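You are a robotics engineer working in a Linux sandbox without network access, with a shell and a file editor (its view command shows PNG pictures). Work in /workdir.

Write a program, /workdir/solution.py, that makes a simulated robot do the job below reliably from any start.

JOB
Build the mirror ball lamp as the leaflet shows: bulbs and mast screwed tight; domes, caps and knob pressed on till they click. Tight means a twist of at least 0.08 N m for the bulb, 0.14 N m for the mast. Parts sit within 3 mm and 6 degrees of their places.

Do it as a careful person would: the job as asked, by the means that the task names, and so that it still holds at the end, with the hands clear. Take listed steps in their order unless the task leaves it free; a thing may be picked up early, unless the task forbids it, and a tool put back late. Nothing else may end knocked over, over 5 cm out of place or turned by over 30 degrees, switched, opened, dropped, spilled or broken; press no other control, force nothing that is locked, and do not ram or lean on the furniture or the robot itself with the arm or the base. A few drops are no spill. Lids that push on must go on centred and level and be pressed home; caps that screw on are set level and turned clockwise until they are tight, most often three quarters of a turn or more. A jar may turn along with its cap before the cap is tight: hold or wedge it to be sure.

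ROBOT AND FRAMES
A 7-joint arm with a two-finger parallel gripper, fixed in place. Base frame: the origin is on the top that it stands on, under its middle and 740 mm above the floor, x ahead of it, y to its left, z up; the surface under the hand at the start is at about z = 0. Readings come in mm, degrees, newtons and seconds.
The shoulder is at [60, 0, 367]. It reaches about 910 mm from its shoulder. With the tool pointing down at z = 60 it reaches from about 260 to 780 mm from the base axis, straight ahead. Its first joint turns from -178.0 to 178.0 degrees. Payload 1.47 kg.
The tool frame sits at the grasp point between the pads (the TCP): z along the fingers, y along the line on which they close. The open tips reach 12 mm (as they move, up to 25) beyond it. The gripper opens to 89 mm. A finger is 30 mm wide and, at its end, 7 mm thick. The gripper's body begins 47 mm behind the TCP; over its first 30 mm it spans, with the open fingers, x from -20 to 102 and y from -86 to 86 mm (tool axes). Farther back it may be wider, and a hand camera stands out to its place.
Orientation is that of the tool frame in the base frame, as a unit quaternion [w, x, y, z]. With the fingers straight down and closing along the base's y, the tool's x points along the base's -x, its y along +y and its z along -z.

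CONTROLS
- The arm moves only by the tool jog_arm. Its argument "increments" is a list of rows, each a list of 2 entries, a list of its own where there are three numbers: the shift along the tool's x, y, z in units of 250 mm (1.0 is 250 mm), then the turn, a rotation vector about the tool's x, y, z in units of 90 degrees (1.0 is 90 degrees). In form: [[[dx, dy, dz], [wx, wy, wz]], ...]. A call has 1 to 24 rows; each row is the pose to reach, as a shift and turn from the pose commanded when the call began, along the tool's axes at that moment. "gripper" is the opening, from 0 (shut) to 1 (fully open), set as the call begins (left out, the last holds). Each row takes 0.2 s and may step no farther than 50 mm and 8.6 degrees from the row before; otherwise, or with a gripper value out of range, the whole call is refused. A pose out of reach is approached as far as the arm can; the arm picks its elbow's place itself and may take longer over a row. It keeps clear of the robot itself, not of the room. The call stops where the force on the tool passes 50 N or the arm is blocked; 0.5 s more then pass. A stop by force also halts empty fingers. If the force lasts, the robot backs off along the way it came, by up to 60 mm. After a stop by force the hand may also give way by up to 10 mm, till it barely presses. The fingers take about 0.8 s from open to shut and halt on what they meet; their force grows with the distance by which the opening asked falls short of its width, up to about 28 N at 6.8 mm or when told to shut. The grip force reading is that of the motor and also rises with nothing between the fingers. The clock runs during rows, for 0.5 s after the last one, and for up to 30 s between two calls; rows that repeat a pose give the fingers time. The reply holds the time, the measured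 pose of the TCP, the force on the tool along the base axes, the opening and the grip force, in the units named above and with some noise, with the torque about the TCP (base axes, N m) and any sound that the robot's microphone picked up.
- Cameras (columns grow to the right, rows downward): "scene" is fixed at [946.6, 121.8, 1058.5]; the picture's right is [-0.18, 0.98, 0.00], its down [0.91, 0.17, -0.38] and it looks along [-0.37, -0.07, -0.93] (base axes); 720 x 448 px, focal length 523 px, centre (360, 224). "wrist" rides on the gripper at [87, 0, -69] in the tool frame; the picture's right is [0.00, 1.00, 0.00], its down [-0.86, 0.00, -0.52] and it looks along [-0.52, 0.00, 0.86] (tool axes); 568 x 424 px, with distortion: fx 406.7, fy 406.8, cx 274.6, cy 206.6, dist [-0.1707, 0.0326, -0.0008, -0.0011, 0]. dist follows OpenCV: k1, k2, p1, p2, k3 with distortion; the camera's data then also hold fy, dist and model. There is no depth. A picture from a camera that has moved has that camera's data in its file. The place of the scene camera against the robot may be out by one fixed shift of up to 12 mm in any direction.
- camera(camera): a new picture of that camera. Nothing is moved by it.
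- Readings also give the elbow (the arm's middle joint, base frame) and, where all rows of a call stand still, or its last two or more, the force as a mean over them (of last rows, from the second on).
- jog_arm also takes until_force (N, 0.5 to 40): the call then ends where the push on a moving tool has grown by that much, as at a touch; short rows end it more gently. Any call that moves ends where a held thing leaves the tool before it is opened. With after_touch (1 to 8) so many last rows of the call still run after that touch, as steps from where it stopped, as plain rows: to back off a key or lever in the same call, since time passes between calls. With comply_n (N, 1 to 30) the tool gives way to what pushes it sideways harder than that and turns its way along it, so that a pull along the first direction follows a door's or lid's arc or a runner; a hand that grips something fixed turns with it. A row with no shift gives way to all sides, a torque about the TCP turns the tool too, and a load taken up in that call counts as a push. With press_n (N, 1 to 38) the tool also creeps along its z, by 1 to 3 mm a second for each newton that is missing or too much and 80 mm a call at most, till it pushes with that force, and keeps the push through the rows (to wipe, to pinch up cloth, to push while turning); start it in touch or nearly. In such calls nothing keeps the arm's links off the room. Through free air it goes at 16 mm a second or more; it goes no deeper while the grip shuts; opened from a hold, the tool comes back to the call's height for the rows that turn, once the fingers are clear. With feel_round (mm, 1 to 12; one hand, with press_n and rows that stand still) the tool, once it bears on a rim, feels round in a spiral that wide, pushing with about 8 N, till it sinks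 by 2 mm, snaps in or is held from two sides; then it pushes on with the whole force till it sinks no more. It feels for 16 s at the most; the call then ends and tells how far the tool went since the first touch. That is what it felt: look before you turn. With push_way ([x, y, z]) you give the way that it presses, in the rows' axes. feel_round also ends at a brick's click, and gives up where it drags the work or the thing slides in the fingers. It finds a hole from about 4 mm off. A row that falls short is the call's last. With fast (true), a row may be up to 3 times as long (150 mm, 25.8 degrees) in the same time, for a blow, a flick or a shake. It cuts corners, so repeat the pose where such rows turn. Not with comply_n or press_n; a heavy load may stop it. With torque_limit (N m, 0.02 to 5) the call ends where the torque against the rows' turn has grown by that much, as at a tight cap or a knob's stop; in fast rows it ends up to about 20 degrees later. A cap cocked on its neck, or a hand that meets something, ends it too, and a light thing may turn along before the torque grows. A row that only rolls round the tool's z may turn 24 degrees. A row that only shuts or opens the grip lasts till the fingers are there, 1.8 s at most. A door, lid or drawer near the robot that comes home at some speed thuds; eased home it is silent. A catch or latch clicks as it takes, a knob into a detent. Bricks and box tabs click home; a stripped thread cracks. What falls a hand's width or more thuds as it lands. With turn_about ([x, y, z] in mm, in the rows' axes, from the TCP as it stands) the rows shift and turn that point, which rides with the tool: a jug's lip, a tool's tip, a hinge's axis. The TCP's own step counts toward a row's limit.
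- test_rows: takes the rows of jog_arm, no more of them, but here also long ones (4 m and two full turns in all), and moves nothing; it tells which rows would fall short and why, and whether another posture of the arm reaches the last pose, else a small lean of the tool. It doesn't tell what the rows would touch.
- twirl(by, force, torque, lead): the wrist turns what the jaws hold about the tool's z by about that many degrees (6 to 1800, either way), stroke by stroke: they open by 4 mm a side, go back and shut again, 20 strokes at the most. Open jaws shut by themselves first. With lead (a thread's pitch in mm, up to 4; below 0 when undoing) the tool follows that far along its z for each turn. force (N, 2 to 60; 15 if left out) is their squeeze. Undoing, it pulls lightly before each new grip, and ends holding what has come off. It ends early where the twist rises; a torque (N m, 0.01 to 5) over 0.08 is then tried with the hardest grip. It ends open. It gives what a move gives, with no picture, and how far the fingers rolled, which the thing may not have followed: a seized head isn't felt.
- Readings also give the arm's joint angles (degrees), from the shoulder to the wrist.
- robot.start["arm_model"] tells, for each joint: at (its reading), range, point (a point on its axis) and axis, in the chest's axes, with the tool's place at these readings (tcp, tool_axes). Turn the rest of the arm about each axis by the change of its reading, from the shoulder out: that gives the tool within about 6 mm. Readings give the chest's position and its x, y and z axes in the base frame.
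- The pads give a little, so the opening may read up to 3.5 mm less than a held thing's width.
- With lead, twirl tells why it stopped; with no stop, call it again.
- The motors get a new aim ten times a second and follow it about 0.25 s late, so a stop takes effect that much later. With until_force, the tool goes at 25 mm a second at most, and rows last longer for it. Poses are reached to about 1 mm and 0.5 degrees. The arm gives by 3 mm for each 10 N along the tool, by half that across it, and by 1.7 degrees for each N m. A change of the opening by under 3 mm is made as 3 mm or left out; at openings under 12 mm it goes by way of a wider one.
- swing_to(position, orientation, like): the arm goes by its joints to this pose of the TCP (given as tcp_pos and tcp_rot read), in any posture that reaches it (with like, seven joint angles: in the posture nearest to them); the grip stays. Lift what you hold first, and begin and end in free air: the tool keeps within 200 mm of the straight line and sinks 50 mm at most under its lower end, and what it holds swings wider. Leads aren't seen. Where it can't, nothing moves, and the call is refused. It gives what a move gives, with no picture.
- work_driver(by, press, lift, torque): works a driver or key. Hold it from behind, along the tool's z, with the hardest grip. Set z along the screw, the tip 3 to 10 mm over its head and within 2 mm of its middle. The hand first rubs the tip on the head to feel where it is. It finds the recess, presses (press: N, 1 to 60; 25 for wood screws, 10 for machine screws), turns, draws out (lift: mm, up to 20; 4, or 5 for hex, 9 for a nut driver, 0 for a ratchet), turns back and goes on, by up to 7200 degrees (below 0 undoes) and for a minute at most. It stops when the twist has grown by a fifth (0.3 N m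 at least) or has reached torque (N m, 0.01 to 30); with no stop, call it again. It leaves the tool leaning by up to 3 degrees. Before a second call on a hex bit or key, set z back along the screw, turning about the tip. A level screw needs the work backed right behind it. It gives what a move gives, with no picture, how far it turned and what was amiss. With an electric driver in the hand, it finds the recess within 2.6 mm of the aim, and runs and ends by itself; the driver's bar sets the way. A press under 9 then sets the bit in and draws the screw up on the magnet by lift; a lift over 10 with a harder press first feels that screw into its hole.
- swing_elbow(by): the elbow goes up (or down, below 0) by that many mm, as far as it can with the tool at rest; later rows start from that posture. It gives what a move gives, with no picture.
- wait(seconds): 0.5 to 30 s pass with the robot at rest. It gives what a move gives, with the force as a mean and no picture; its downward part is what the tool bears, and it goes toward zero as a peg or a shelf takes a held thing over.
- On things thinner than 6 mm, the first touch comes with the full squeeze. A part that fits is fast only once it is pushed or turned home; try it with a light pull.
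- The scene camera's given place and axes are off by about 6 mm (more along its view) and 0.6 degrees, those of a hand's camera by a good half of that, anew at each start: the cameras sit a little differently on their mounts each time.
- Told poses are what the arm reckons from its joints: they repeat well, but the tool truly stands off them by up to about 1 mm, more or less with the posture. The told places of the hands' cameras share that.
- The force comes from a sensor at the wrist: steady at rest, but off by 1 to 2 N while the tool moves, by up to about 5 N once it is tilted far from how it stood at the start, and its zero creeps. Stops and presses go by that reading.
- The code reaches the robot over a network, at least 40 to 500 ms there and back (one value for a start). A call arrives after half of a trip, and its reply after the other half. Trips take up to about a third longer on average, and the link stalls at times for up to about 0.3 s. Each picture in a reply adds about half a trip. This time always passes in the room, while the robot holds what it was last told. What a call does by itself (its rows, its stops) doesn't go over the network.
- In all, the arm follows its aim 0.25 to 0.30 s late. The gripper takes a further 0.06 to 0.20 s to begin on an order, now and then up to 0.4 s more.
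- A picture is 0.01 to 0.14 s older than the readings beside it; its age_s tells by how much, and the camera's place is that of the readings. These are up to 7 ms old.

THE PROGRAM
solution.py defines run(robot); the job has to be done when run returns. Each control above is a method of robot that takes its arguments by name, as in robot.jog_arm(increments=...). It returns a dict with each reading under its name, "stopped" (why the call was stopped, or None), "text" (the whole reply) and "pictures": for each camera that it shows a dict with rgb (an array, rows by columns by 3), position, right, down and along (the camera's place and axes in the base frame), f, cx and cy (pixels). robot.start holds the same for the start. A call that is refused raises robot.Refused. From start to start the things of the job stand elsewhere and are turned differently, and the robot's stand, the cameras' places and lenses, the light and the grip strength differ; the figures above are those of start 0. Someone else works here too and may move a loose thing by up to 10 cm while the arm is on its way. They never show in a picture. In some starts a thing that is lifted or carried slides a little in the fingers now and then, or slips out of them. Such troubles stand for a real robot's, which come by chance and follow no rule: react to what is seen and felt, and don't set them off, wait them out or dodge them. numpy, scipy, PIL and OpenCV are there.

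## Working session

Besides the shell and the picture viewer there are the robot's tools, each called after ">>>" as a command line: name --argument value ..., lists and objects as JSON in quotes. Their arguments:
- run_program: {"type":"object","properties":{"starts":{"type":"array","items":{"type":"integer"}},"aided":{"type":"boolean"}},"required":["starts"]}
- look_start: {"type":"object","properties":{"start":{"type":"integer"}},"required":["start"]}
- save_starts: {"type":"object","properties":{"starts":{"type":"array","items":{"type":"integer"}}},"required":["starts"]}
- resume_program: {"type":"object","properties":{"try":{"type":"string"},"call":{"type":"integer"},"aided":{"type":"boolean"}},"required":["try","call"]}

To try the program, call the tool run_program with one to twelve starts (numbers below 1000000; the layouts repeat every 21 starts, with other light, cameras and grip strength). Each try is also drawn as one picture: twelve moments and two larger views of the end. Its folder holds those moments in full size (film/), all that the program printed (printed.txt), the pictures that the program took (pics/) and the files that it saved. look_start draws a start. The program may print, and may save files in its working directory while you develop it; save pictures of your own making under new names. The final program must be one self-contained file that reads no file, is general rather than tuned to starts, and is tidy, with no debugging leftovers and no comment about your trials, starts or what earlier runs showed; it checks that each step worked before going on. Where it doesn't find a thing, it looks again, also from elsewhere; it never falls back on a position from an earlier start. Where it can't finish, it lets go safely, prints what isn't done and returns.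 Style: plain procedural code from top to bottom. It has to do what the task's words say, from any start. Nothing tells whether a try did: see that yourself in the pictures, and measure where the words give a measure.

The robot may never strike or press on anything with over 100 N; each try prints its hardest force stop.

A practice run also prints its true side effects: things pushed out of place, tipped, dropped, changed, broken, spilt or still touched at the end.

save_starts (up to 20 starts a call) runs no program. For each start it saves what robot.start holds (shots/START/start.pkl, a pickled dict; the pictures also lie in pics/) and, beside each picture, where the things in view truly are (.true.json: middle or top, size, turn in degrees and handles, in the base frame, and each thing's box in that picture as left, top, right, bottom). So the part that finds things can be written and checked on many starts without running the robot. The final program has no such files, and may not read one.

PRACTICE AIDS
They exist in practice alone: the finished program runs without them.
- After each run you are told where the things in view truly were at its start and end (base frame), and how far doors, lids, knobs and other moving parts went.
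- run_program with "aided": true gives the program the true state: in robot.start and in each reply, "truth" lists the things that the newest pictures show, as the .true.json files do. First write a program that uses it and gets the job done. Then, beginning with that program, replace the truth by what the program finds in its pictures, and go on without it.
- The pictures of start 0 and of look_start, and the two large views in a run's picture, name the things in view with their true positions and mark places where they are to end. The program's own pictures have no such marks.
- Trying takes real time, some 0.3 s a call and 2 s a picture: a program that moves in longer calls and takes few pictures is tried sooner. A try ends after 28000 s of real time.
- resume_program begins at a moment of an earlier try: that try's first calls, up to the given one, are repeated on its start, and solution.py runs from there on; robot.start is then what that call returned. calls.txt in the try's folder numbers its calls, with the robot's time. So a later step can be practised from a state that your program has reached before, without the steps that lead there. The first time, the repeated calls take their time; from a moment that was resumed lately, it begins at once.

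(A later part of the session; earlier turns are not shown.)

```bash
cd /workdir && cat src/i_handling.py src/ib_raking.py
```

```text
# ---------------------------------------------------------------- taking, holding and setting down

def mask_before(view, point, skip):
    """The mask of the hand and of the things that stand between the camera and this point."""
    eye = view["pose"][:3, 3]
    nearer = [thing for thing in obstacles(skip)
              if np.linalg.norm(apply(thing["pose"], bounds_of(thing["kind"])[0]) - eye) < np.linalg.norm(point - eye)]
    return view["hidden"] | silhouettes(view, nearer)


def refit_rack(view, fuse):
    """Fits the rack anew to this picture. Tells whether it is seen about where it was, with the fuse in it."""
    rack = state["rack"]["pose"]
    hidden = mask_before(view, rack[:3, 3], [state["rack"], fuse])
    rack = fit_pose([view], "rack", rack, [3, 3, 0.7, 0.1, 0.1, 1], pose(rack[:3, 3]), 7, [hidden])
    dbg('rack', (rack - state["rack"]["pose"])[:3, 3], np.array(likeness(view, "rack", rack, hidden)))  # DBG
    if likeness(view, "rack", rack, hidden)[0] < 0.4:
        return False
    state["rack"]["pose"] = rack
    place_fuse()
    fitted = fit_pose([view], "fuse", fuse["pose"], [0.7, 0.7, 0.7, 2, 2, 0.01], None, 4, [hidden])
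    dbg('fuse', (fitted - fuse["pose"])[:3, 3], np.array(likeness(view, "fuse", fitted, hidden)))  # DBG
    fuse["racked"] = likeness(view, "fuse", fitted, hidden)[0] > 0.15
    return fuse["racked"]


def refit(view, thing, either_way=False):
    """Fits a part that lies loose anew to this picture. Tells whether it is seen about where it was."""
    kind = thing["kind"]
    hidden = mask_before(view, middle_of(kind, thing["pose"]), [thing])
    frame, score = fit_resting([view], [hidden], kind, thing["pose"], either_way)
    dbg('refit', kind, middle_of(kind, frame) - middle_of(kind, thing["pose"]), 'turn', angle_between(frame[:3, 2], thing["pose"][:3, 2]), 'score', score, 'of', thing["match"], 'err', dbg_error(kind, frame))  # DBG
    expected = 0.3 if PARTS[kind].get("glossy") else thing["match"]
    if score < (0.77 - 0.12 * thing["doubts"]) * expected:
        thing["doubts"] = min(thing["doubts"] + 1, 3)
        return False
    thing["pose"] = frame
    return True


def tell_ends(robot, thing):
    """Looks straight down on a part that lies on its side, which shows best which end is which."""
    DBG['tag'] = 'ends ' + thing['kind']  # DBG
    if not refit(look_at(robot, middle_of(thing["kind"], thing["pose"]), 230, (0, 12, 25)), thing, True):
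        lose(thing)
        raise Trouble(f"the {thing['kind']} is not where it was")
    thing["ends_known"] = True


def refit_held(view):
    """Measures how the held part sits between the fingers. Gives how far its foot is from where it was thought."""
    kind, before = state["held"]["kind"], view["tool"] @ state["in_hand"]
    pivot = pose(grip_point(kind, before), view["tool"][:3, :3])
    wide = radius_of(kind) > state["width"] / 2 + 4
    hidden = cover(view, place_balls(view["tool"][None], hand_balls(state["width"]))[0]) & wide
    down = -UP @ view["tool"][:3, :3] * [1, 0, 1]
    frame = fit_pose([view], kind, before, [2, 0.5, 2, 0.5, 0.7, 0.5], pivot, 8, [hidden])
    fits = [(likeness(view, kind, frame, hidden)[0] + 0.12, frame)]
    for slide, swung in ((0, 0), (5, 0), (10, 0), (2, -10), (2, 10), (2, -25), (2, 25)):
        guess = nudged(pivot, np.r_[slide * down, 0, swung, 0])
        frame = fit_pose([view], kind, guess @ inverse(pivot) @ before, [3, 0.5, 3, 0.7, 4, 0.7], guess, 12, [hidden])
        fits.append((likeness(view, kind, frame, hidden)[0] - abs(swung) / 400, frame))
    edges, frame = max(fits, key=lambda fit: fit[0])
    sight, moved = unit(pivot[:3, 3] - view["pose"][:3, 3]), grip_point(kind, frame) - pivot[:3, 3]
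    frame = shifted(frame, -sight * (moved @ sight) * ramp(np.linalg.norm(np.cross(moved, sight)), 4, 1.5))
    dbg('held', kind, 'foot', (frame - before)[:3, 3], 'turn', angle_between(frame[:3, 2], before[:3, 2]), np.array([f[0] for f in fits]), 'err', dbg_error(kind, frame))  # DBG
    if edges < 0.4:
        raise Trouble(f"the {kind} does not sit between the fingers as it should")
    state["in_hand"] = inverse(view["tool"]) @ frame
    return np.linalg.norm((frame - before)[:3, 3])


def seated_match(view, kind, seat):
    """How well the picture shows such a part at this seat on the lamp."""
    frame = state["lamp"]["pose"] @ seat
    hidden = mask_before(view, middle_of(kind, frame), [state["lamp"], seated(kind, seat[:2, 3])])
    fitted = fit_pose([view], kind, frame, [0.7, 0.7, 0.7, 1, 1, 0.01], None, 4, [hidden])
    edges, colour, share = likeness(view, kind, fitted, hidden)
    dbg('seated', kind, (fitted - frame)[:3, 3], np.array([edges, colour, share]), 'err', dbg_error(kind, frame))  # DBG
    return edges * ramp(colour, 0, 0.3) * ramp(share, 0.15, 0.35) * (np.linalg.norm((fitted - frame)[:3, 3]) < 3)


def seen_seated(robot, kind, seat):
    """Whether such a part is at this seat on the lamp, seen from here or else from two other sides."""
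    DBG['tag'] = 'after ' + kind  # DBG
    views = [take_view(robot)]
    while True:
        if refit_lamp(views[-1]) is False:
            find_lamp(robot)
        if seated_match(views[-1], kind, seat) > (0.35 if kind == "fuse" else 0.45):
            return True
        if len(views) == 3:
            return False
        views.append(look_at(robot, middle_of(kind, state["lamp"]["pose"] @ seat), 220, (20, 35), views))


def check_seated(robot, thing):
    if not seen_seated(robot, thing["kind"], thing["seat"]):
        lose(thing)
        raise Trouble(f"the {thing['kind']} is not seen in its place")


def draw_back(robot):
    jog(robot, shifted(state["tool"], -BACK * state["tool"][:3, 2]), step=15)


def reach_in(robot, target):
    """Brings the open fingers round a part, gently."""
    settle(robot, shifted(target, -30 * target[:3, 2]), 0.5)
    if jog(robot, target, step=5, until_force=6)["stopped"] and np.linalg.norm((state["tool"] - target)[:3, 3]) > 2:
        raise Trouble("the fingers met something on their way to the part")


def approach(robot, thing, behind):
    """Takes the hand to this posture behind a part, and makes sure that the part is still there."""
    travel(robot, behind)
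    before, tool = thing["pose"], state["tool"]
    DBG['tag'] = 'pre ' + thing['kind']  # DBG
    if thing["seat"] is not None:
        check_seated(robot, thing)
    elif not (refit_rack if thing["racked"] else refit)(take_view(robot), thing):
        find_rack(robot) if thing["racked"] else lose(thing)
        raise Trouble(f"the {thing['kind']} is not where it was")
    if np.linalg.norm(grip_point(thing["kind"], thing["pose"]) - grip_point(thing["kind"], before)) > 7:
        raise Trouble(f"the {thing['kind']} lies otherwise than it seemed")
    if np.abs(state["tool"] - tool).max() > 1:
        travel(robot, behind)


def grasp(robot, plan):
    """Shuts the fingers on a part as planned. Gives the force and torque that were read just before."""
    thing, kind = plan["thing"], plan["thing"]["kind"]
    set_opening(robot, plan["opening"])
    approach(robot, thing, plan["behind"])
    target = thing["pose"] @ plan["grasp"]
    try:
        reach_in(robot, target)
        unloaded = rest(robot)
        set_opening(robot, 0)
        dbg('grip', kind, state["width"], 'expected', plan["width"], 'F', state["force"])  # DBG
        if abs(state["width"] - plan["width"]) > 3.6:
            set_opening(robot, plan["opening"])
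            raise Trouble(f"the fingers did not close on the {kind}")
    except Trouble:
        draw_back(robot)
        state["shunned"].append(plan["behind"])
        if thing["seat"] is None and not thing["racked"]:
            lose(thing)
        raise
    state.update(held=thing, in_hand=inverse(state["tool"]) @ target @ inverse(plan["grip"]))
    state["in_hand"][1, 3] = inverse(plan["grip"])[1, 3]
    return unloaded


def take(robot, plan):
    """Takes a loose part as planned and lifts it."""
    grasp(robot, plan)
    plan["thing"]["racked"] = False
    move(robot, shifted(state["tool"], UP * LIFT), step=15)


def aim(place):
    """The tool's pose that stands the held part at this place, with the least turn from how the tool is now."""
    part = state["tool"] @ state["in_hand"]
    return pose(place[:3, 3], swing_onto(part[:3, 2], place[:3, 2]) @ part[:3, :3]) @ inverse(state["in_hand"])


def carry(robot, places, lift):
    """Carries the held part to so far above the easiest of these places, and gives that place."""
    joints, costs = rate_places(state["held"], inverse(state["in_hand"]), state["width"], shifted(places, UP * 2), lift)
    costs += np.abs(joints[:, 1] - state["joints"]).max(axis=1) / 400
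    dbg('carry', costs.min())  # DBG
    if not np.isfinite(costs.min()):
        raise Trouble(f"there is no way to set the {state['held']['kind']} down")
    travel(robot, joints[costs.argmin(), 1])
    return places[costs.argmin()]


def let_go(robot):
    """Opens the fingers and draws back."""
    state["held"] = None
    set_opening(robot, max(state["width"] + 11, 16))
    draw_back(robot)


def put_down(robot, places):
    """Sets the held part down on the table at one of these places."""
    place = carry(robot, places, LIFT)
    DBG['tag'] = 'put ' + state['held']['kind']  # DBG
    try:
        refit_held(take_view(robot))
    except Trouble as trouble:
        print(trouble)
    unloaded = rest(robot)[0]
    if not jog(robot, aim(shifted(place, UP * 25)), step=5, until_force=6)["stopped"]:
        jog(robot, aim(shifted(place, -UP * 8)), step=2, until_force=5)
    ease(robot, unloaded, 1)
    thing = state["held"]
    dbg('put', thing['kind'], (thing["pose"] - place)[:3, 3], state["force"] - unloaded)  # DBG
    let_go(robot)
    thing["pose"] = shifted(place, (thing["pose"] - place)[:3, 3] * [1, 1, 0])


def put_aside(robot):
    """Frees the hand: the part goes to a free spot on the table, standing or lying as suits the grip."""
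    thing = state["held"]
    rises = resting_rises(thing["kind"], True)[:1 if thing["kind"] in ("bulb", "mast") else 2]
    put_down(robot, np.vstack([places_on_table(thing, rise) for rise in rises]))


# ---------------------------------------------------------------- making parts easier to take

EASY = 12.0  # A part whose best grasp costs more than this is first moved to a better place.
# How far from the base's axis the fingers get round a part with ease, and where they no longer do at all.
WITHIN_REACH, OUT_OF_REACH = 850.0, 925.0


def loose(kind=None):
    return [thing for thing in state["things"]
            if thing["kind"] in PARTS and thing["seat"] is None and kind in (None, thing["kind"])]


def distance_out(thing):
    return np.linalg.norm(middle_of(thing["kind"], thing["pose"])[:2])


def cheapest(plans):
    """The first plan that is plainly good, or else the best of them all."""
    best = NO_PLAN
    for plan in plans:
        best = min(best, plan, key=lambda candidate: candidate["cost"])
        if best["cost"] < 8:
            break
    return best


def rearrange(robot, things, limit):
    """Moves one of these parts to a free spot, standing it up if that helps. Tells whether there was a way."""
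    standing = [thing for thing in things if "mouth" in PARTS[thing["kind"]]]
    plan = cheapest(plan_grasp(thing, places_on_table(thing, 90), LIFT) for thing in standing)
    if plan["cost"] > EASY:
        plan = min(plan, cheapest(plan_pinch(thing) for thing in things), key=lambda candidate: candidate["cost"])
    dbg('rearrange', plan_text(plan), 'places' in plan or DBG.get('pinch'))  # DBG
    if plan["cost"] >= limit:
        return False
    take(robot, plan)
    put_down(robot, plan["places"]) if "places" in plan else put_aside(robot)
    return True


def take_rake(robot, mast):
    """Takes the mast by its nut, with its rod pointing ahead of the fingers."""
    grips, slants, costs = grips_of("mast", MAST_NUT)
    ahead = np.isin(np.abs(slants), (130, 140, 150))
    for _ in range(3):
        if mast["pose"] is None:
            find_part(robot, mast)
        plans = rate_grasps(mast, grips[ahead], grip_width("mast", MAST_NUT))
        totals = costs[ahead] + [plan["cost"] for plan in plans]
        dbg('rake', plan_text(plans[totals.argmin()]), totals.min())  # DBG
        if np.isfinite(totals.min()):
            return take(robot, plans[totals.argmin()])
        plan = plan_pinch(mast)
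        if plan is NO_PLAN:
            break
        take(robot, plan)
        places = places_on_table(mast, resting_rises("mast", False)[0])
        put_down(robot, places[angle_between(places[:, :3, 2], places[:, :3, 3]) < 100])
    raise Trouble("there is no way to take the mast as a rake")


def sweeps(thing):
    """Poses of the mast with its rod low behind a part, and for each the way in which it sweeps the part nearer."""
    middle = middle_of(thing["kind"], thing["pose"]) * [1, 1, 0]
    body = place_balls(thing["pose"][None], part_balls(thing["kind"]))[0]
    places, ways = [], []
    for side, yaw, dip in itertools.product((-1, 1), range(12, 80, 6), (10, 18, 26)):
        along = turn(UP, side * yaw) @ unit(middle)
        way, axis = side * np.cross(UP, along), unit(along - UP * np.tan(np.radians(dip)))
        tip = middle + along * (24 - dip / 3) + UP * 5 - way * (((middle - body[:, :3]) @ way + body[:, 3]).max() + 12)
        places.append(pose(tip - axis * length_of("mast"), axes_from(axis)))
        ways.append(way)
    return spun(places, 10), np.repeat(ways, 36, axis=0)


def plan_sweep(thing):
    """The best stroke of the held mast: its first pose, its shift, where the part ends, and the posture above it."""
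    places, ways = sweeps(thing)
    tools, middle = places @ inverse(state["in_hand"]), middle_of(thing["kind"], thing["pose"])
    joints, costs = rate(tools, state["width"], state["width"], obstacles(), LIFT)
    usable = np.flatnonzero(np.isfinite(costs))
    if not len(usable):
        raise Trouble(f"the {thing['kind']} lies too far off")
    tools, ways, lengths = tools[usable], ways[usable], np.zeros(len(usable))
    for length in range(20, 200, 20):
        moved = np.concatenate([place_balls(shifted(tools, ways * length), loaded_hand()),
                                place_balls(shifted(np.tile(thing["pose"], (len(ways), 1, 1)), ways * length),
                                            part_balls(thing["kind"]))], axis=1)
        before = np.linalg.norm((middle + ways * (length - 40))[:, :2], axis=1)
        lengths[(lengths == length - 20) & (before > WITHIN_REACH - 30) & over_table(middle + ways * length, 10)
                & (clearance(moved, obstacles([thing]), table=False) > 4)] = length
    ends = middle + ways * (lengths[:, None] - 12)
    totals = costs[usable] + np.maximum(np.linalg.norm(ends[:, :2], axis=1), WITHIN_REACH - 30) / 4 + lengths / 40
    best = totals.argmin()
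    dbg('sweep', len(usable), 'cost', costs[usable][best], 'yaw', angle_between(ways[best], middle * [1, 1, 0]) - 90, 'length', lengths[best], 'from', distance_out(thing), 'to', np.linalg.norm(ends[best, :2]), 'tilt', angle_between(tools[best, :3, 2], -UP), 'roll', tools[best, 2, 1], joints[usable[best], 0])  # DBG
    return places[usable[best]], ways[best] * lengths[best], ends[best], joints[usable[best], 1]


def rake_in(robot, thing):
    """Sweeps a part that lies out of reach nearer with the rod of the mast."""
    take_rake(robot, loose("mast")[0])
    for _ in range(4):
        place, shift, end, above = plan_sweep(thing)
        travel(robot, above)
        DBG['tag'] = 'rake'  # DBG
        refit_held(take_view(robot))
        target = aim(place)
        try:
            move(robot, shifted(target, UP * 35), step=10)
            move(robot, target, step=5, until_force=8)
            move(robot, shifted(target, shift), step=8, until_force=8)
        finally:
            lose(thing)
            thing["near"] = end
            jog(robot, shifted(state["tool"], UP * LIFT - unit(shift) * 8), step=10)
        find_part(robot, thing)
        if distance_out(thing) < WITHIN_REACH:
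            break
    put_aside(robot)


def clear_round(robot, thing):
    """Moves one of the loose parts that crowd this one out of the way. Tells whether there was a way."""
    body = place_balls(thing["pose"][None], part_balls(thing["kind"]))
    return rearrange(robot, [other for other in loose() if other["pose"] is not None and other is not thing
                             and not other["racked"] and clearance(body, [other], table=False)[0] < 45], np.inf)
```

```bash
cd /workdir && cat src/j_building.py src/z_dbg.py; cat rep.py ed.py
```

```text
# ---------------------------------------------------------------- setting parts on the lamp

SCREWED = ("bulb", "mast")
MAST_TWIST = 0.26  # N m, well over what counts as tight.


def fetch(robot, kind, spot):
    """Takes a part of this kind in a grip that serves to set it on the lamp."""
    for moves in range(5):
        if all(thing["pose"] is None for thing in loose(kind)):
            find_part(robot, loose(kind)[0])
        things = [thing for thing in loose(kind) if thing["pose"] is not None]
        reachable = [thing for thing in things if distance_out(thing) < OUT_OF_REACH]
        for thing in reachable:
            if not thing["ends_known"]:
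                tell_ends(robot, thing)
        plan = cheapest(plan_grasp(thing, *places_on_lamp(kind, spot)) for thing in reachable)
        dbg('=====', kind, plan_text(plan), distance_out(things[0]))  # DBG
        if plan["cost"] < EASY + 6 * moves or not rearrange(robot, reachable, plan["cost"] - 2):
            if plan is not NO_PLAN:
                return take(robot, plan)
            if distance_out(things[0]) > WITHIN_REACH and kind != "mast" and loose("mast"):
                rake_in(robot, things[0])
            elif not clear_round(robot, things[0]):
                break
    lose(things[0])
    raise Trouble(f"there is no way to take the {kind}")


def foot_height():
    return apply(inverse(state["lamp"]["pose"]), state["held"]["pose"][:3, 3])[2]


def press(robot, force, **options):
    """Pushes straight down with this force."""
    way = (-UP @ state["tool"][:3, :3]).tolist()
    return note(robot.jog_arm(increments=[[[0, 0, 0], [0, 0, 0]]] * 8, press_n=force, push_way=way, **options))


def holds_fast(robot, unloaded):
    """Tries the held part with a light pull. Tells whether the lamp holds it."""
    ease(robot, unloaded, 1)
    height = foot_height()
    for _ in range(10):
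        if foot_height() > height + 3 or (state["force"] - unloaded)[2] < -3:
            break
        jog(robot, shifted(state["tool"], UP * 0.8), hold=1)
    fast = (state["force"] - unloaded)[2] < -3
    dbg('pull', foot_height() - height, state["force"] - unloaded, 'fast', fast)  # DBG
    ease(robot, unloaded)
    return fast


def lower(robot, unloaded):
    """Lowers the held part onto its place, feeling for the way where it meets a rim. Tells whether it went on."""
    meets, low, end = PARTS[state["held"]["kind"]]["way"]
    bottom, felt = low - 6 * (low < end + 10), False
    for _ in range(8):
        height = foot_height()
        stopped = jog(robot, shifted(state["tool"], UP * (bottom - height)), step=2 if meets < low + 30 else 4,
                      until_force=6)["stopped"]
        ease(robot, unloaded, 2 * bool(stopped))
        dbg('down', foot(), state["force"] - unloaded)  # DBG
        if not stopped or foot_height() < low + 2:
            break
        if foot_height() > height - 1:
            if felt:
                break
            if foot_height() < low + 7 and holds_fast(robot, unloaded):
                return True
            felt = press(robot, 8, feel_round=4)
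            ease(robot, unloaded, 2)
            dbg('felt', foot(), state["force"] - unloaded)  # DBG
    return foot_height() < low + min(meets - low, 12) / 2


def click(robot, unloaded):
    """Presses the held part on, harder and harder, till a light pull shows that it is fast."""
    for force in (15, 24, 33):
        press(robot, force)
        dbg('press', force, foot(), state["force"] - unloaded)  # DBG
        if holds_fast(robot, unloaded):
            return True
    return False


def leave_on_lamp(robot, spot, height):
    """Lets the held part go, and notes it as sitting at this height."""
    thing = state["held"]
    let_go(robot)
    thing["seat"] = pose([*spot, height])
    set_lamp(state["lamp"]["pose"])


def hover(robot, spot):
    """Brings the held part close over its place, with the lamp and the part's seat in the fingers freshly measured."""
    kind, looked = state["held"]["kind"], False
    for _ in range(5):
        carry(robot, *places_on_lamp(kind, spot))
        DBG['tag'] = 'hover ' + kind  # DBG
        view = take_view(robot)
        seen = refit_lamp(view)
        if seen is False or seen is None and not looked:
            find_lamp(robot)
            looked = True
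        elif refit_held(view) < 6:
            return settle(robot, aim(state["lamp"]["pose"] @ pose([*spot, PARTS[kind]["way"][0] + 7])))
    raise Trouble(f"the {kind} can't be brought over its place")


def set_on(robot, spot):
    """Carries the held part to the lamp, sets it on its place and lets it go."""
    kind = state["held"]["kind"]
    meets, low, end = PARTS[kind]["way"]
    for _ in range(3):
        hover(robot, spot)
        unloaded = rest(robot)[0]
        if lower(robot, unloaded) and (not PARTS[kind].get("clicks") or click(robot, unloaded)):
            break
        lifted = shifted(state["tool"], UP * (meets + 30 - foot_height()))
        if jog(robot, lifted, step=2 if meets < low + 30 else 4, until_force=6)["stopped"] and holds_fast(robot, unloaded):
            break
    else:
        raise Trouble(f"the {kind} does not go on")
    leave_on_lamp(robot, spot, low if kind in SCREWED else end)


def press_again(robot, thing):
    """Takes a part that sits on its place and presses it till it is fast."""
    plan = plan_grasp(thing, spun(thing["pose"]), LIFT)
    if plan is NO_PLAN:
        raise Trouble(f"there is no way to press the {thing['kind']} on")
    fast = click(robot, grasp(robot, plan)[0])
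    leave_on_lamp(robot, thing["seat"][:2, 3], thing["seat"][2, 3])
    if not fast:
        raise Trouble(f"the {thing['kind']} does not click")


def twirl_from_above(robot, thing, height, **options):
    """Takes a loosely set part from above, with the finger tips at this height of it, and screws it in."""
    width = 2 * radius_of(thing["kind"], height + 3)
    grasps = spun(pose([0, 0, height + tip_depth(width)], turn([0, 1, 0], 180)))
    joints, costs = rate(thing["pose"] @ grasps, width, width + 14, obstacles([thing]), 40)
    if not np.isfinite(costs.min()):
        raise Trouble(f"there is no way to turn the {thing['kind']}")
    best = (costs + np.abs(joints[:, 2] - state["joints"]).max(axis=1) / 400).argmin()
    set_opening(robot, width + 14)
    approach(robot, thing, joints[best, 2])
    try:
        reach_in(robot, thing["pose"] @ grasps[best])
        top = state["tool"][2, 3]  # DBG
        reply = note(robot.twirl(**options))
        dbg('twirled', top - state["tool"][2, 3])  # DBG
    finally:
        draw_back(robot)
    thing["seat"][2, 3] = PARTS[thing["kind"]]["way"][2]
    set_lamp(state["lamp"]["pose"])
    return reply


def screw_bulb(robot, bulb):
    reply = twirl_from_above(robot, bulb, 28.5, by=1800, force=15, torque=0.2, lead=3)
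    if "torque asked for" not in str(reply["stopped"]):
        raise Trouble("the bulb did not become tight")


def tighten_nut(robot, mast):
    """One stroke on the mast's nut, in small steps that feel the twist. Tells whether it became tight."""
    plan = plan_grasp(mast, spun(mast["pose"]), LIFT, MAST_NUT)
    dbg('nut', plan_text(plan))  # DBG
    if plan is NO_PLAN:
        raise Trouble("there is no way to take the mast's nut")
    force, torque = grasp(robot, plan)
    twist, axis = 0.0, mast["pose"][:3, 3]
    for _ in range(14):
        ahead = pose(axis, turn(UP, -8)) @ pose(-axis) @ state["tool"]
        if twist > MAST_TWIST or clearance(place_balls(ahead[None], hand_balls(plan["width"] + 11)), obstacles())[0] < 2:
            break
        row = [[0, 0, 0], (-UP @ state["tool"][:3, :3] * 3 / 90).tolist()]
        note(robot.jog_arm(increments=[row] * 3, turn_about=apply(inverse(state["tool"]), axis).tolist()))
        twist = (state["torque"] - torque + np.cross((state["tool"][:3, 3] - axis) / 1000, state["force"] - force))[2]
        dbg('twist', twist, state["force"] - force)  # DBG
    leave_on_lamp(robot, STUD, mast["seat"][2, 3])
    return twist > MAST_TWIST


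def screw_mast(robot, mast):
    """Runs the mast down by its rod, then tightens it by its nut."""
    twirl_from_above(robot, mast, 135, by=1440, force=15, lead=1)
    if not any(tighten_nut(robot, mast) for _ in range(3)):
        raise Trouble("the mast did not become tight")


def recover(robot, thing, spot):
    """Looks for a part that was lost: first on its place, if it was lost near there."""
    kind = thing["kind"]
    if np.linalg.norm((thing["near"] - apply(state["lamp"]["pose"], [*spot, 0]))[:2]) < 40 and not seated(kind, spot):
        for height in PARTS[kind]["way"][2:0:-1][:1 + (kind in SCREWED)]:
            if seen_seated(robot, kind, pose([*spot, height])):
                thing["seat"] = pose([*spot, height])
                return set_lamp(state["lamp"]["pose"])
    find_part(robot, thing)


def do_step(robot, kind, spot):
    """One step of the leaflet. After a trouble it frees the hand, looks again and goes on from where things are."""
    state["shunned"] = []
    dbg_checkpoint(f'before {state.get("done", 0)} {kind}')  # DBG
    for _ in range(14):
        try:
            if thing := state["held"]:
                put_aside(robot)
                lose(thing)
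            for thing in loose(kind):
                if thing["pose"] is None and thing["near"] is not None:
                    recover(robot, thing, spot)
            if not seated(kind, spot):
                fetch(robot, kind, spot)
                set_on(robot, spot)
            elif PARTS[kind].get("clicks"):
                press_again(robot, seated(kind, spot))
            if kind in SCREWED:
                (screw_bulb if kind == "bulb" else screw_mast)(robot, seated(kind, spot))
            check_seated(robot, seated(kind, spot))
            return True
        except (Trouble, robot.Refused) as trouble:
            print(f"{kind}: {trouble}")
            dbg('TROUBLE', trouble)  # DBG
            dbg_checkpoint('trouble')  # DBG
    return False


def stand_clear(robot):
    """Sets down what is still in the hand, straight below if there is no other way, and takes the hand away."""
    try:
        if state["held"]:
            put_aside(robot)
    except (Trouble, robot.Refused) as trouble:
        print(trouble)
    try:
        if state["held"]:
            jog(robot, shifted(state["tool"], -UP * state["tool"][2, 3]), step=5, until_force=5)
            let_go(robot)
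        if state["lamp"]["pose"] is not None:
            look_at(robot, apply(state["lamp"]["pose"], UP * 100), 400)
    except (Trouble, robot.Refused) as trouble:
        print(trouble)


def run(robot):
    robot = Counting(robot)  # DBG
    begin(robot) if not dbg_restore(robot) else note(robot.start)  # DBG:    begin(robot)
    done = state.get("done", 0)  # DBG:    done = 0
    try:
        explore(robot) if 'CKPT' not in globals() else None  # DBG:        explore(robot)
        while done < len(STEPS) and do_step(robot, *STEPS[done]):
            done += 1
            state["done"] = done  # DBG
    except (Trouble, robot.Refused) as trouble:
        print(trouble)
    dbg_checkpoint('end')  # DBG
    stand_clear(robot)
    print("Not done: " + ", ".join(kind for kind, _ in STEPS[done:]) if STEPS[done:] else "The lamp is built.")


import pickle, time, os, base64
DBG = dict(log=[], t0=time.time(), clock=0, verbose=False, n=0, tag='', out=None)
def dbg(*a):
    line = f"{DBG['n']}|{DBG['clock']:.0f} " + ' '.join(str(np.round(x, 2 if np.abs(x).max() < 1.001 else 1).tolist() if isinstance(x, (np.ndarray, float, np.floating)) else x) for x in a).replace(', ', ',')
    if DBG['out'] is None: print(line, flush=True)
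    else: DBG['out'].write(line + '\n'); DBG['out'].flush()
def dbg_reply(reply):
    DBG['clock'] = reply['clock']
    extra = {k: (v.split(';')[0].replace('the force on the tool changed by as much as was asked', 'touch').replace('stopped in ', '') if k == 'stopped' else v) for k, v in reply.items() if k not in ('text', 'clock', 'tcp_pos', 'tcp_rot', 'ft_force', 'ft_torque', 'width', 'grasp_force', 'joint angles', 'elbow', "joints allow a turn about the tool's z of", 'chest position', 'chest axes', 'truth', 'pictures', 'arm_model', 'mean force', 'stops so far') and v is not None and not k.startswith('stopped in')}
    if extra or DBG['verbose']:
        dbg('   .', 'z', reply['tcp_pos'][2], 'F', reply['ft_force'], 'T', reply['ft_torque'], 'w', reply['width'], extra or '')
def dbg_picture(picture):
    if DBG['out'] is None: return
    e = dict(pic={k: v for k, v in picture.items() if k != 'rgb'}, png=cv2.imencode('.png', picture['rgb'])[1], tool=state['tool'], width=state['width'], joints=state['joints'], tag=DBG['tag'], n=DBG['n'], state=dbg_state(), truth=DBG.get('truth'))
    with open('views.pkl', 'ab') as f: pickle.dump(e, f)
def dbg_state():
    return dict(state)
def dbg_checkpoint(name):
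    if DBG['out'] is None: return
    dbg('checkpoint', name)
    pickle.dump((DBG['n'], dbg_state()), open(f"ckpt_{DBG['n']}.pkl", 'wb'))
class Counting:
    def __init__(self, robot):
        self.robot, self.start, self.Refused = robot, robot.start, robot.Refused
        DBG['out'] = open('dbg.txt', 'w')
    def __getattr__(self, name):
        def call(**k):
            DBG['n'] += 1
            r = getattr(self.robot, name)(**k)
            if 'truth' in r: DBG['truth'] = r['truth']
            DBG['text'] = r.get('text')
            return r
        return call
def dbg_restore(robot):
    if 'CKPT' not in globals(): return False
    DBG['n'], saved = pickle.loads(base64.b64decode(CKPT))
    state.update(saved)
    if 'empty_view' not in state:
        state['empty_view'] = dict(lens=np.array([[406.7, 0, 274.6], [0, 406.8, 206.6], [0, 0, 1]]), dist=[-0.17, 0.03, 0, 0, 0], hidden=np.pad(np.zeros((250, 508), bool), ((30, 144), (30, 30)), constant_values=1))
    for t in state['things']: t.setdefault('match', 0.7); t.setdefault('ends_known', not ('dome' in t['kind'] and t['pose'] is not None and abs(t['pose'][2, 2]) < .03))
    state.setdefault('swung', False)
    if 'STOP' in globals(): del STEPS[STOP:]
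    return True
def dbg_truth(spot, within=30):
    to_lamp = inverse(state['lamp']['pose'])
    dbg('truth', [(t['name'], np.round(apply(to_lamp, t['centre']), 1).tolist(), t['tilt'], t['foot_top_z']) for t in DBG.get('truth', []) if np.hypot(*apply(to_lamp, t['centre'])[:2] - spot) < within and t['name'] not in ('lamp base', 'reflector')])
def foot():
    return apply(inverse(state['lamp']['pose']), (state['tool'] @ state['in_hand'])[:3, 3])
def thing_of(kind, i=0):
    return [t for t in state['things'] if t['kind'] == kind and t['seat'] is None][i]
def plan_text(plan):
    if 'thing' not in plan: return 'NONE'
    g = plan['grip']; tool = plan['thing']['pose'] @ plan['grasp']
    slant = np.degrees(np.arctan2(-g[0, 2], -g[2, 2]))
    return 'c%.1f/sl%.0f/tilt%.0f/o%.0f' % (plan['cost'], slant, angle_between(tool[:3, 2], -UP), plan['opening'] - plan['width'])
def dbg_error(kind, frame):
    name = {'knob': 'speed knob', 'top cap': 'tip cap', 'ball': 'mirror ball'}.get(kind, kind)
    extra = length_of(kind) / 2
    c = [(np.array(t['centre']) - apply(frame, UP * extra), t['tilt']) for t in DBG.get('truth', []) if t['name'] == name]
    if not c: return '-'
    d, tilt = min(c, key=lambda a: np.linalg.norm(a[0]))
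    return f"{np.round(d, 1).tolist()} tilt {tilt}/{angle_between(frame[:3, 2], UP):.0f}"
"""rep.py RUN: short report of each start's dbg.txt"""
import sys,glob,re
for d in sorted(glob.glob(f'/workdir/runs/{sys.argv[1]}_start*')):
    try: L=open(d+'/dbg.txt').read().splitlines()
    except OSError: print(d,'no dbg'); continue
    print('##',d.split('/')[-1],L[-1][:40])
    for l in L:
        if re.search(r'TROUBLE| sweep |thud|crack|refused [012]|force passed|blocked|leant|leans',l): print('  ',l[:150])
    a=[re.findall(r'assign (.*) \[(.*)\]',l)[0] for l in L if ' assign ' in l][:12]
    print('   det',' '.join(k[:4]+':'+(v.split(',')[3 if k in('bulb','reflector') and v.count(',')>2 else 0]) for k,v in a), 'felt',sum(' felt ' in l for l in L))
    p=open(d+'/printed.txt').read().strip().splitlines()
    print('   printed:',[x[:70] for x in p if not any(x.split(': ')[-1] in l for l in L if 'TROUBLE' in l)][-6:])
def sub(path, old, new, count=1):
    path='/workdir/src/'+path+'.py' if '/' not in path else path
    s=open(path).read()
    assert s.count(old)>=1, (path, old)
    open(path,'w').write(s.replace(old,new,count))
def between(path, a, b, new):
    path='/workdir/src/'+path+'.py' if '/' not in path else path
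    s=open(path).read(); i=s.index(a); j=s.index(b,i+1) if b else len(s)
    open(path,'w').write(s[:i]+new+s[j:])
```

```bash
cd /workdir && cat src/d_pictures.py
```

```text
# ---------------------------------------------------------------- pictures

TABLE_TINT = np.array([0.19, -0.20])
# Hue (degrees in the plane of log red/green and log blue/green), its spread, and the least saturation.
HUES = {"red": (-3, 28, 0.25), "orange": (-48, 17, 0.5), "yellow": (-82, 17, 0.36), "green": (-145, 40, 0.18),
        "blue": (120, 32, 0.24), "purple": (62, 28, 0.3), "tan": (-52, 24, 0.17), "pale": (-75, 36, 0.1)}


def ramp(value, low, high):
    return np.clip((value - low) / (high - low), 0, 1)


def told_camera(picture):
    axes = np.column_stack([picture["right"], picture["down"], picture["along"]])
    return pose(picture["position"], Rotation.from_matrix(axes).as_matrix())


def log_tints(picture):
    """Per pixel: log brightness, log red/green and log blue/green."""
    logs = np.log(cv2.GaussianBlur(picture["rgb"].astype(np.float32), (0, 0), 0.8) + 4)
    return np.dstack([logs.mean(axis=2), logs[..., 0] - logs[..., 1], logs[..., 2] - logs[..., 1]])


def colour_cast(pictures):
    """How far a camera's colours are off, judged by the table, which is the commonest warm colour."""
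    tints = np.vstack([log_tints(picture)[::2, ::2].reshape(-1, 3) for picture in pictures])
    warm = tints[(tints[:, 0] > 3.8) & (tints[:, 0] < 5.35) & (tints[:, 1] - tints[:, 2] > 0.22), 1:]
    counts, reds, blues = np.histogram2d(*warm.T, bins=60, range=[[-0.3, 0.9], [-0.9, 0.3]])
    i, j = np.unravel_index(cv2.GaussianBlur(counts, (0, 0), 1.5).argmax(), counts.shape)
    return np.median(warm[np.hypot(warm[:, 0] - reds[i], warm[:, 1] - blues[j]) < 0.1], axis=0) - TABLE_TINT


def make_view(picture, camera, balls):
    """A picture made ready for matching. Pixels that the given balls (the robot) cover are marked as hidden."""
    view = dict(pose=told_camera(picture), hidden=np.zeros(picture["rgb"].shape[:2], bool), dist=picture.get("dist", np.zeros(5)),
                lens=np.array([[picture["f"], 0, picture["cx"]], [0, picture.get("fy", picture["f"]), picture["cy"]],
                               [0, 0, 1.0]]))
    if camera == "wrist":
        view["tool"] = view["pose"] @ inverse(state["told_mount"])
        view["pose"] = view["tool"] @ state["camera_mount"]
    light, red, blue = np.moveaxis(log_tints(picture) - np.r_[0, state["cast"][camera]].astype(np.float32), 2, 0)
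    hue, saturation = np.degrees(np.arctan2(blue, red)), np.hypot(red, blue)
    warmth = (red * TABLE_TINT[0] + blue * TABLE_TINT[1]) / (TABLE_TINT @ TABLE_TINT)
    colours = {name: ramp(np.abs((hue - middle + 180) % 360 - 180), spread * 1.2, spread * 0.7)
               * ramp(saturation, least * 0.7, least * 1.2) * ramp(light, 2.2, 2.8)
               for name, (middle, spread, least) in HUES.items()}
    colours["grey"] = ramp(warmth, 0.75, 0.4) * ramp(saturation, 0.45, 0.3) * ramp(light, 2.9, 3.5)
    colours["table"] = ramp(np.hypot(red - TABLE_TINT[0], blue - TABLE_TINT[1]), 0.16, 0.1) * ramp(light, 3.0, 3.4)
    colours["paper"] = ramp(warmth, 1.0, 0.75) * ramp(saturation, 0.4, 0.3) * ramp(light, 4.1, 4.6)
    tan = np.maximum(colours.pop("tan"), colours.pop("pale") * ramp(light, 5.1, 5.3)) * ramp(saturation, 0.7, 0.55) + 1e-4
    around = cv2.blur(light * tan, (121, 121)) / cv2.blur(tan, (121, 121))
    colours["wood"] = tan * ramp(light - around, 0.04, 0.18)
    colours["hole"] = ramp(cv2.morphologyEx(light, cv2.MORPH_BLACKHAT, np.ones((27, 27))), 0.08, 0.3)
    view["colours"] = {name: colour.astype(np.float16) for name, colour in colours.items()}

    logs = np.log(cv2.GaussianBlur(picture["rgb"].astype(np.float32), (0, 0), 0.7) + 40)
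    view["shades"] = logs @ np.array([[0.33, 0.34, 0.33], [1.6, -1.6, 0], [0.8, 0.8, -1.6]], np.float32).T
    dx, dy = (cv2.Sobel(view["shades"], cv2.CV_32F, *order, scale=1 / 8) for order in ((1, 0), (0, 1)))
    xx, xy, yy = (cv2.GaussianBlur((a * b).sum(axis=2), (0, 0), 0.9) for a, b in ((dx, dx), (dx, dy), (dy, dy)))
    view["noise"] = np.sqrt(np.median((xx + yy)[light > 3.8])) if (light > 3.8).any() else 0.01
    view["grain"] = np.dstack([xx - yy, 2 * xy]) / (xx + yy + 0.02 ** 2 + (2 * view["noise"]) ** 2)[..., None]
    view["hidden"] = cover(view, balls)
    return view


def project(view, points):
    """Pixels of these points. Those behind the camera or far off to its side land outside the picture."""
    local = (np.asarray(points, float) - view["pose"][:3, 3]) @ view["pose"][:3, :3]
    depth = np.maximum(local[..., 2], 1e-3)
    x, y = local[..., 0] / depth, local[..., 1] / depth
    k1, k2, p1, p2, k3 = view["dist"]
    square = np.minimum(x * x + y * y, 2.0)
    radial = 1 + square * (k1 + square * (k2 + square * k3))
    bent = np.stack([x * radial + 2 * p1 * x * y + p2 * (square + 2 * x * x),
                     y * radial + 2 * p2 * x * y + p1 * (square + 2 * y * y)], axis=-1)
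    return np.clip(bent * view["lens"].diagonal()[:2] + view["lens"][:2, 2], -5000, 5000)


def pixel_size(view, point):
    return np.linalg.norm(point - view["pose"][:3, 3], axis=-1) / view["lens"][0, 0]


def cover(view, balls):
    """The mask of the pixels that these balls cover."""
    mask = np.zeros(view["hidden"].shape, np.uint8)
    depths = (balls[:, :3] - view["pose"][:3, 3]) @ view["pose"][:3, 2]
    for pixel, radius, depth in zip(project(view, balls[:, :3]), balls[:, 3], depths):
        if depth > 3 * radius:
            cv2.circle(mask, (round(pixel[0]), round(pixel[1])), round(radius * view["lens"][0, 0] / depth + 2), 1, -1)
    return mask.astype(bool)


def sample(image, pixels):
    """The nearest pixels' values; those of the border outside the picture."""
    columns, rows = np.moveaxis(np.rint(pixels).astype(int), -1, 0)
    return image[np.clip(rows, 0, image.shape[0] - 1), np.clip(columns, 0, image.shape[1] - 1)].astype(np.float32)


def shown(view, pixels, hidden=None):
    height, width = view["hidden"].shape
    inside = (pixels[..., 0] > 2) & (pixels[..., 0] < width - 3) & (pixels[..., 1] > 2) & (pixels[..., 1] < height - 3)
    return inside & (sample(view["hidden"] if hidden is None else hidden, pixels) == 0)


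# ---------------------------------------------------------------- what things look like

LAMP_CIRCLES = [(31.15, PLATE_TOP), (25.1, PLATE_TOP), (11.15, SOCKET_TOP), (7, SOCKET_TOP - 0.7)]


def circle(middle, radius, count):
    angles = np.arange(count) * 2 * np.pi / count
    spokes = np.column_stack([np.cos(angles), np.sin(angles), np.zeros(count)])
    return np.asarray(middle, float) + radius * spokes, np.cross(UP, spokes)


def polygon(corners, spacing):
    points, tangents = [], []
    for a, b in zip(np.array(corners, float), np.roll(corners, -1, axis=0)):
        count = int(np.linalg.norm(b - a) / spacing)
        points.append(a + (np.arange(count)[:, None] + 0.5) / count * (b - a))
        tangents.append(np.tile(unit(b - a), (count, 1)))
    return np.vstack(points), np.vstack(tangents)


def block(middle, half, top, foot=0.0):
    """Points along the upper and lower edges of a box."""
    corners = np.array([(-1, -1), (1, -1), (1, 1), (-1, 1)]) * half + middle
    return np.vstack([polygon(np.c_[corners, [height] * 4], 24)[0] for height in (foot, top)]
                     + [np.c_[corners, [height] * 4] for height in (foot, top)])


def pieces_of(kind):
    """Convex pieces that make up a thing, each as points in the thing's frame."""
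    if kind == "lamp":
        return [block((0, 0), PLATE_HALF, PLATE_TOP)] + [
            np.vstack([circle((*spot, height), radius, 12)[0] for height in (PLATE_TOP, top)])
            for spot, radius, top in LAMP_POSTS]
    if kind == "rack":
        return [block((RACK_MIDDLE, 0), RACK_HALF, RACK_TOP)]
    if kind == "leaflet":
        top = np.linspace((-LEAFLET_HALF_WIDTH, LEAFLET_BACK, LEAFLET_TOP), (LEAFLET_HALF_WIDTH, LEAFLET_BACK, LEAFLET_TOP), 20)
        return [np.vstack([block((0, 90), (LEAFLET_HALF_WIDTH, 90), 0), top])]
    if kind == "stand":
        return [block(STAND_MIDDLE, STAND_HALF, 100, 60)] + [
            np.vstack([circle((0, 0, height), radius, 24)[0] for height in heights])
            for radius, heights in ((102, (0, 60)), (70, (100, 300)))]
    rings = [circle((0, 0, height), radius, 20)[0] for radius, height in PARTS[kind]["outline"]]
    return [np.vstack(pair) for pair in zip(rings, rings[1:])]


def silhouettes(view, things, margin=1):
    """The mask of the pixels that these things cover, and so many more round them."""
    mask = np.zeros(view["hidden"].shape, np.uint8)
    for thing in things:
        for piece in pieces_of(thing["kind"]):
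            points = apply(thing["pose"], piece)
            points = points[(points - view["pose"][:3, 3]) @ view["pose"][:3, 2] > 15]
            if len(points) > 2:
                cv2.fillConvexPoly(mask, cv2.convexHull(np.rint(project(view, points)).astype(np.int32)), 1)
    return cv2.dilate(mask, np.ones((2 * margin + 1,) * 2)) > 0


@functools.cache
def part_edges(kind, slant, distance, spacing):
    """The edges that a part shows, in its own frame: points, tangents and points just inside.

    The eye is on the side of x, at this distance from the part's middle and this angle from its axis.
    """
    part, eye = PARTS[kind], turn([0, 1, 0], slant) @ UP * distance + UP * length_of(kind) / 2
    profile = np.array([(0, 0)] + part["outline"] + [(0, length_of(kind))], float)
    steps = np.diff(profile, axis=0)
    normals = unit(steps[:, ::-1] * [1, -1])
    distance = max(eye[0], 1e-6)
    rows = []  # radius, height, angle, tangent (outward, round, up), normal (outward, up)
    for i, (radius, height) in enumerate(profile[1:-1]):
        before, after = normals[i], normals[i + 1]
        if before[0] * after[1] - before[1] * after[0] > 0:
            count = int(2 * np.pi * radius / spacing) + 1
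            angles = np.arange(count) * 2 * np.pi / count
            faces = [n[0] * (distance * np.cos(angles) - radius) + n[1] * (eye[2] - height) > 0 for n in (before, after)]
            keep = faces[0] | faces[1] if before @ after < 0.5 else faces[0] ^ faces[1]
            rows += [(radius, height, angle, 0, 1, 0, *unit(before + after)) for angle in angles[keep]]
    for start, step, normal in zip(profile, steps, normals):
        if normal[0] > 0.2:
            cosine = (start[0] - normal[1] * (eye[2] - start[1]) / normal[0]) / distance
            count = round(np.hypot(*step) / spacing) if abs(cosine) < 1 else 0
            rows += [(*(start + step * (k + 0.5) / count), side * np.arccos(cosine), -normal[1], 0, normal[0], *normal)
                     for k in range(count) for side in (-1, 1)]
    radius, height, angle, t_out, t_round, t_up, n_out, n_up = np.array(rows).T[..., None]
    spokes = np.hstack([np.cos(angle), np.sin(angle), 0 * angle])
    points, tangents = radius * spokes + height * UP, t_out * spokes + t_round * np.cross(UP, spokes) + t_up * UP
    inner = points - (0.22 * radius + 1) * (n_out * spokes + n_up * UP)
    path = points[:, None] + unit(eye - points)[:, None] * np.array([2, 4, 7, 11, 16, 23, 32, 45])[:, None]
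    keep = (np.hypot(path[..., 0], path[..., 1]) > radius_of(kind, path[..., 2]) - 0.8).all(axis=1)
    points, tangents = points[keep], tangents[keep]
    hole = (part.get("mouth"), 0) if eye[2] < 0 else part.get("bore") if eye[2] > length_of(kind) else None
    if hole and hole[0]:
        rim, rim_tangents = circle([0, 0, hole[1]], hole[0], int(2 * np.pi * hole[0] / spacing) + 4)
        top = rim + (eye - rim) * (length_of(kind) - hole[1]) / (eye[2] - hole[1]) * (hole[1] > 0)
        keep = np.hypot(top[:, 0], top[:, 1]) < radius_of(kind) - 1
        points, tangents = np.vstack([points, rim[keep]]), np.vstack([tangents, rim_tangents[keep]])
    return points, tangents, inner


def edges_of(kind, frame, view, spacing):
    """In the base frame: edge points, their tangents, and points that should have the thing's colour."""
    if kind == "lamp":
        lines = [circle((x, y, height), radius, int(6.3 * radius / spacing)) for x, y in SOCKETS.values()
                 for radius, height in LAMP_CIRCLES]
        inner = np.zeros((0, 3))
    elif kind == "rack":
        corners = np.array([(-1, -1), (1, -1), (1, 1), (-1, 1)]) * RACK_HALF + [RACK_MIDDLE, 0]
        lines = [polygon(np.c_[corners, [RACK_TOP] * 4], spacing * 2)]
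        lines += [circle((x, y, RACK_TOP), 7.6, int(60 / spacing)) for x, y in RACK_HOLES]
        inner = (lines[0][0] - [RACK_MIDDLE, 0, 0]) * [0.95, 0.7, 1] + [RACK_MIDDLE, 0, 0]
    elif kind == "leaflet":
        half, middle = LEAFLET_HALF_WIDTH, np.array([0, LEAFLET_BACK, LEAFLET_TOP]) / 2
        lines = [polygon([(-half, 0, 0), (half, 0, 0), (half, *middle[1:] * 2), (-half, *middle[1:] * 2)], spacing * 3)]
        inner = (lines[0][0] - middle) * 0.96 + middle
    else:
        x, y, z = (view["pose"][:3, 3] - middle_of(kind, frame)) @ frame[:3, :3]
        side = max(math.hypot(x, y), 1e-9)
        slant, distance = math.degrees(math.atan2(side, z)), math.hypot(side, z)
        points, tangents, inner = part_edges(kind, 2 * round(slant / 2), 1.07 ** round(math.log(distance, 1.07)), spacing)
        frame = frame @ pose([0, 0, 0], [[x / side, -y / side, 0], [y / side, x / side, 0], [0, 0, 1]])
        lines = [(points, tangents)]
    points, tangents = (np.vstack(column) for column in zip(*lines))
    return apply(frame, points), tangents @ frame[:3, :3].T, apply(frame, inner)


def colour_map(view, kind):
    return view["colours"][PARTS[kind]["colour"] if kind in PARTS else "wood" if kind == "rack" else "paper"]


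def edge_pixels(view, points, tangents):
    pixels = project(view, points)
    along = unit(project(view, points + 0.3 * tangents) - pixels)
    return pixels, np.column_stack([along[:, 1], -along[:, 0]])


def doubled(normals):
    """Directions with their angles doubled, as the grain map holds them."""
    return np.column_stack([normals[:, 0] ** 2 - normals[:, 1] ** 2, 2 * normals[:, 0] * normals[:, 1]])


# ---------------------------------------------------------------- fitting a pose to the edges

def edge_offsets(view, points, tangents, reach, hidden=None):
    """For the visible points: the point, its normal in the picture, the pixels to the nearest clear edge, a weight."""
    pixels, normals = edge_pixels(view, points, tangents)
    seen = shown(view, pixels, hidden)
    points, pixels, normals = points[seen], pixels[seen], normals[seen]
    if not len(points):
        return points, normals, np.zeros(0), np.zeros(0)
    steps = np.arange(-reach - 1.5, reach + 1.6, 0.25)
    lines = (pixels[:, None] + normals[:, None] * steps[:, None]).astype(np.float32)
    shades = cv2.remap(view["shades"], lines[..., 0], lines[..., 1], cv2.INTER_LINEAR, borderMode=cv2.BORDER_REPLICATE)
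    slope, steps = np.linalg.norm(shades[:, 4:] - shades[:, :-4], axis=2), steps[2:-2]
    peaks = (slope >= np.roll(slope, 1, axis=1)) & (slope >= np.roll(slope, -1, axis=1)) & (np.abs(steps) <= reach)
    best = (np.sqrt(slope) * peaks * np.exp(-0.5 * (steps / reach) ** 2)).argmax(axis=1)
    strength = (slope * peaks)[np.arange(len(best)), best]
    share = np.clip(slope - 0.7 * strength[:, None], 0, None) * (np.abs(steps - steps[best, None]) < 1.1)
    offsets = (share * steps).sum(axis=1) / (share.sum(axis=1) + 1e-9)
    facing = ramp((sample(view["grain"], pixels + normals * offsets[:, None]) * doubled(normals)).sum(axis=1), 0, 0.6)
    return points, normals, offsets, facing * ramp(strength, 1.5 * view["noise"], 1.5 * view["noise"] + 0.04)


def likeness(view, kind, frame, hidden=None):
    """How well the picture shows this thing there: (edges, colour, share of it in view), each up to 1."""
    points, tangents, inner = edges_of(kind, frame, view, 1.5)
    _, _, offsets, weights = edge_offsets(view, points, tangents, 2.5, hidden)
    if len(offsets) < 8:
        return 0.0, 0.0, 0.0
    slack = 0.8 + 0.3 / pixel_size(view, frame[:3, 3])
    inner = project(view, inner)
    inner = inner[shown(view, inner, hidden)]
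    return (np.mean(weights * np.exp(-0.5 * (offsets / slack) ** 2)),
            sample(colour_map(view, kind), inner).mean() if len(inner) else 1.0, len(offsets) / len(points))


def ring_offsets(view, frame, reach, hidden):
    """The same for the middle lines of the lamp's coloured rings, which can be told from much farther off."""
    rows = []
    for colour, spot in SOCKETS.items():
        points, tangents = circle((*spot, PLATE_TOP), 28.15, 60)
        points = apply(frame, points)
        pixels, normals = edge_pixels(view, points, tangents @ frame[:3, :3].T)
        seen = shown(view, pixels, hidden)
        half_band = 2.85 / pixel_size(view, points[0])
        steps = np.linspace(-1, 1, 41) * (reach + half_band + 1)
        band = sample(view["colours"][colour], pixels[seen, None] + normals[seen, None] * steps[:, None])
        width = band.sum(axis=1) * (steps[1] - steps[0]) / (2 * half_band)
        rows.append((points[seen], normals[seen], band @ steps / (band.sum(axis=1) + 1e-6),
                     ramp(width, 0.3, 0.7) * ramp(width, 2.0, 1.6)))
    return [np.concatenate(column) for column in zip(*rows)]


def offsets_of(view, kind, frame, reach, hidden=None):
    if kind == "lamp" and reach > 3:
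        return ring_offsets(view, frame, reach, hidden)
    return edge_offsets(view, *edges_of(kind, frame, view, 1.5)[:2], reach, hidden)


def nudged(frame, twist):
    """The frame shifted (mm) and turned (degrees) in its own axes."""
    return frame @ pose(twist[:3], turn_matrix(twist[3:]))


def edge_motion(view, points, normals, frame):
    """The pixels by which the edge points move along their normals for each unit of a twist in this frame."""
    axes = frame[:3, :3].T[:, None]
    moves = np.concatenate([axes + 0 * points, np.radians(np.cross(axes, points - frame[:3, 3]))])
    return ((project(view, points + 0.1 * moves) - project(view, points)) * normals).sum(axis=2).T / 0.1


def robust_step(motion, offsets, weights, reach, moved, spread):
    """The change of the unknowns that brings the model onto the edges, held back by how far they may stray."""
    step, prior = np.zeros(len(spread)), np.diag(1 / np.square(spread))
    for scale in (reach, reach / 2, reach / 3, reach / 4):
        trust = weights / (1 + ((offsets - motion @ step) / scale) ** 2) ** 2 * 0.5
        step = np.linalg.solve(motion.T @ (motion * trust[:, None]) + prior,
                               motion.T @ (offsets * trust) - prior @ moved)
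    return step


def fit_pose(views, kind, frame, spread, pivot=None, reach=4, masks=None):
    """The pose near frame that fits the pictures. spread: how far it may stray, in the axes of pivot."""
    if pivot is None:
        pivot = pose(middle_of(kind, frame) if kind in PARTS else frame[:3, 3])
    local, moved = inverse(pivot) @ frame, np.zeros(6)
    for reach in (reach, 0.7 * reach + 0.6, 0.4 * reach + 1.2, 2, 2):
        rows = []
        for view, hidden in zip(views, masks or [None] * len(views)):
            points, normals, offsets, weights = offsets_of(view, kind, frame, reach, hidden)
            rows.append((edge_motion(view, points, normals, shifted(pivot, pivot[:3, :3] @ moved[:3])), offsets, weights))
        moved += robust_step(*(np.concatenate(column) for column in zip(*rows)), reach, moved, spread)
        frame = nudged(pivot, moved) @ local
    return frame


def calibrate(views, lamp):
    """Corrects the place of the hand's camera on its mount, from pictures of the lamp. Gives the lamp's pose."""
    spread = np.array([4, 4, 4, 0.6, 0.6, 0.6, 10, 10, 1, 0.15, 0.15, 4])
    first_mount, first_lamp, moved = state["camera_mount"], lamp, np.zeros(12)
    for reach in (14, 12, 9, 6, 4, 2.5, 2, 2):
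        rows = []
        for view in views:
            points, normals, offsets, weights = offsets_of(view, "lamp", lamp, reach)
            motion = [-edge_motion(view, points, normals, view["pose"]), edge_motion(view, points, normals, lamp)]
            rows.append((np.hstack(motion), offsets, weights))
        moved += robust_step(*(np.concatenate(column) for column in zip(*rows)), reach, moved, spread)
        state["camera_mount"], lamp = nudged(first_mount, moved[:6]), nudged(first_lamp, moved[6:])
        for view in views:
            view["pose"] = view["tool"] @ state["camera_mount"]
    return lamp
```

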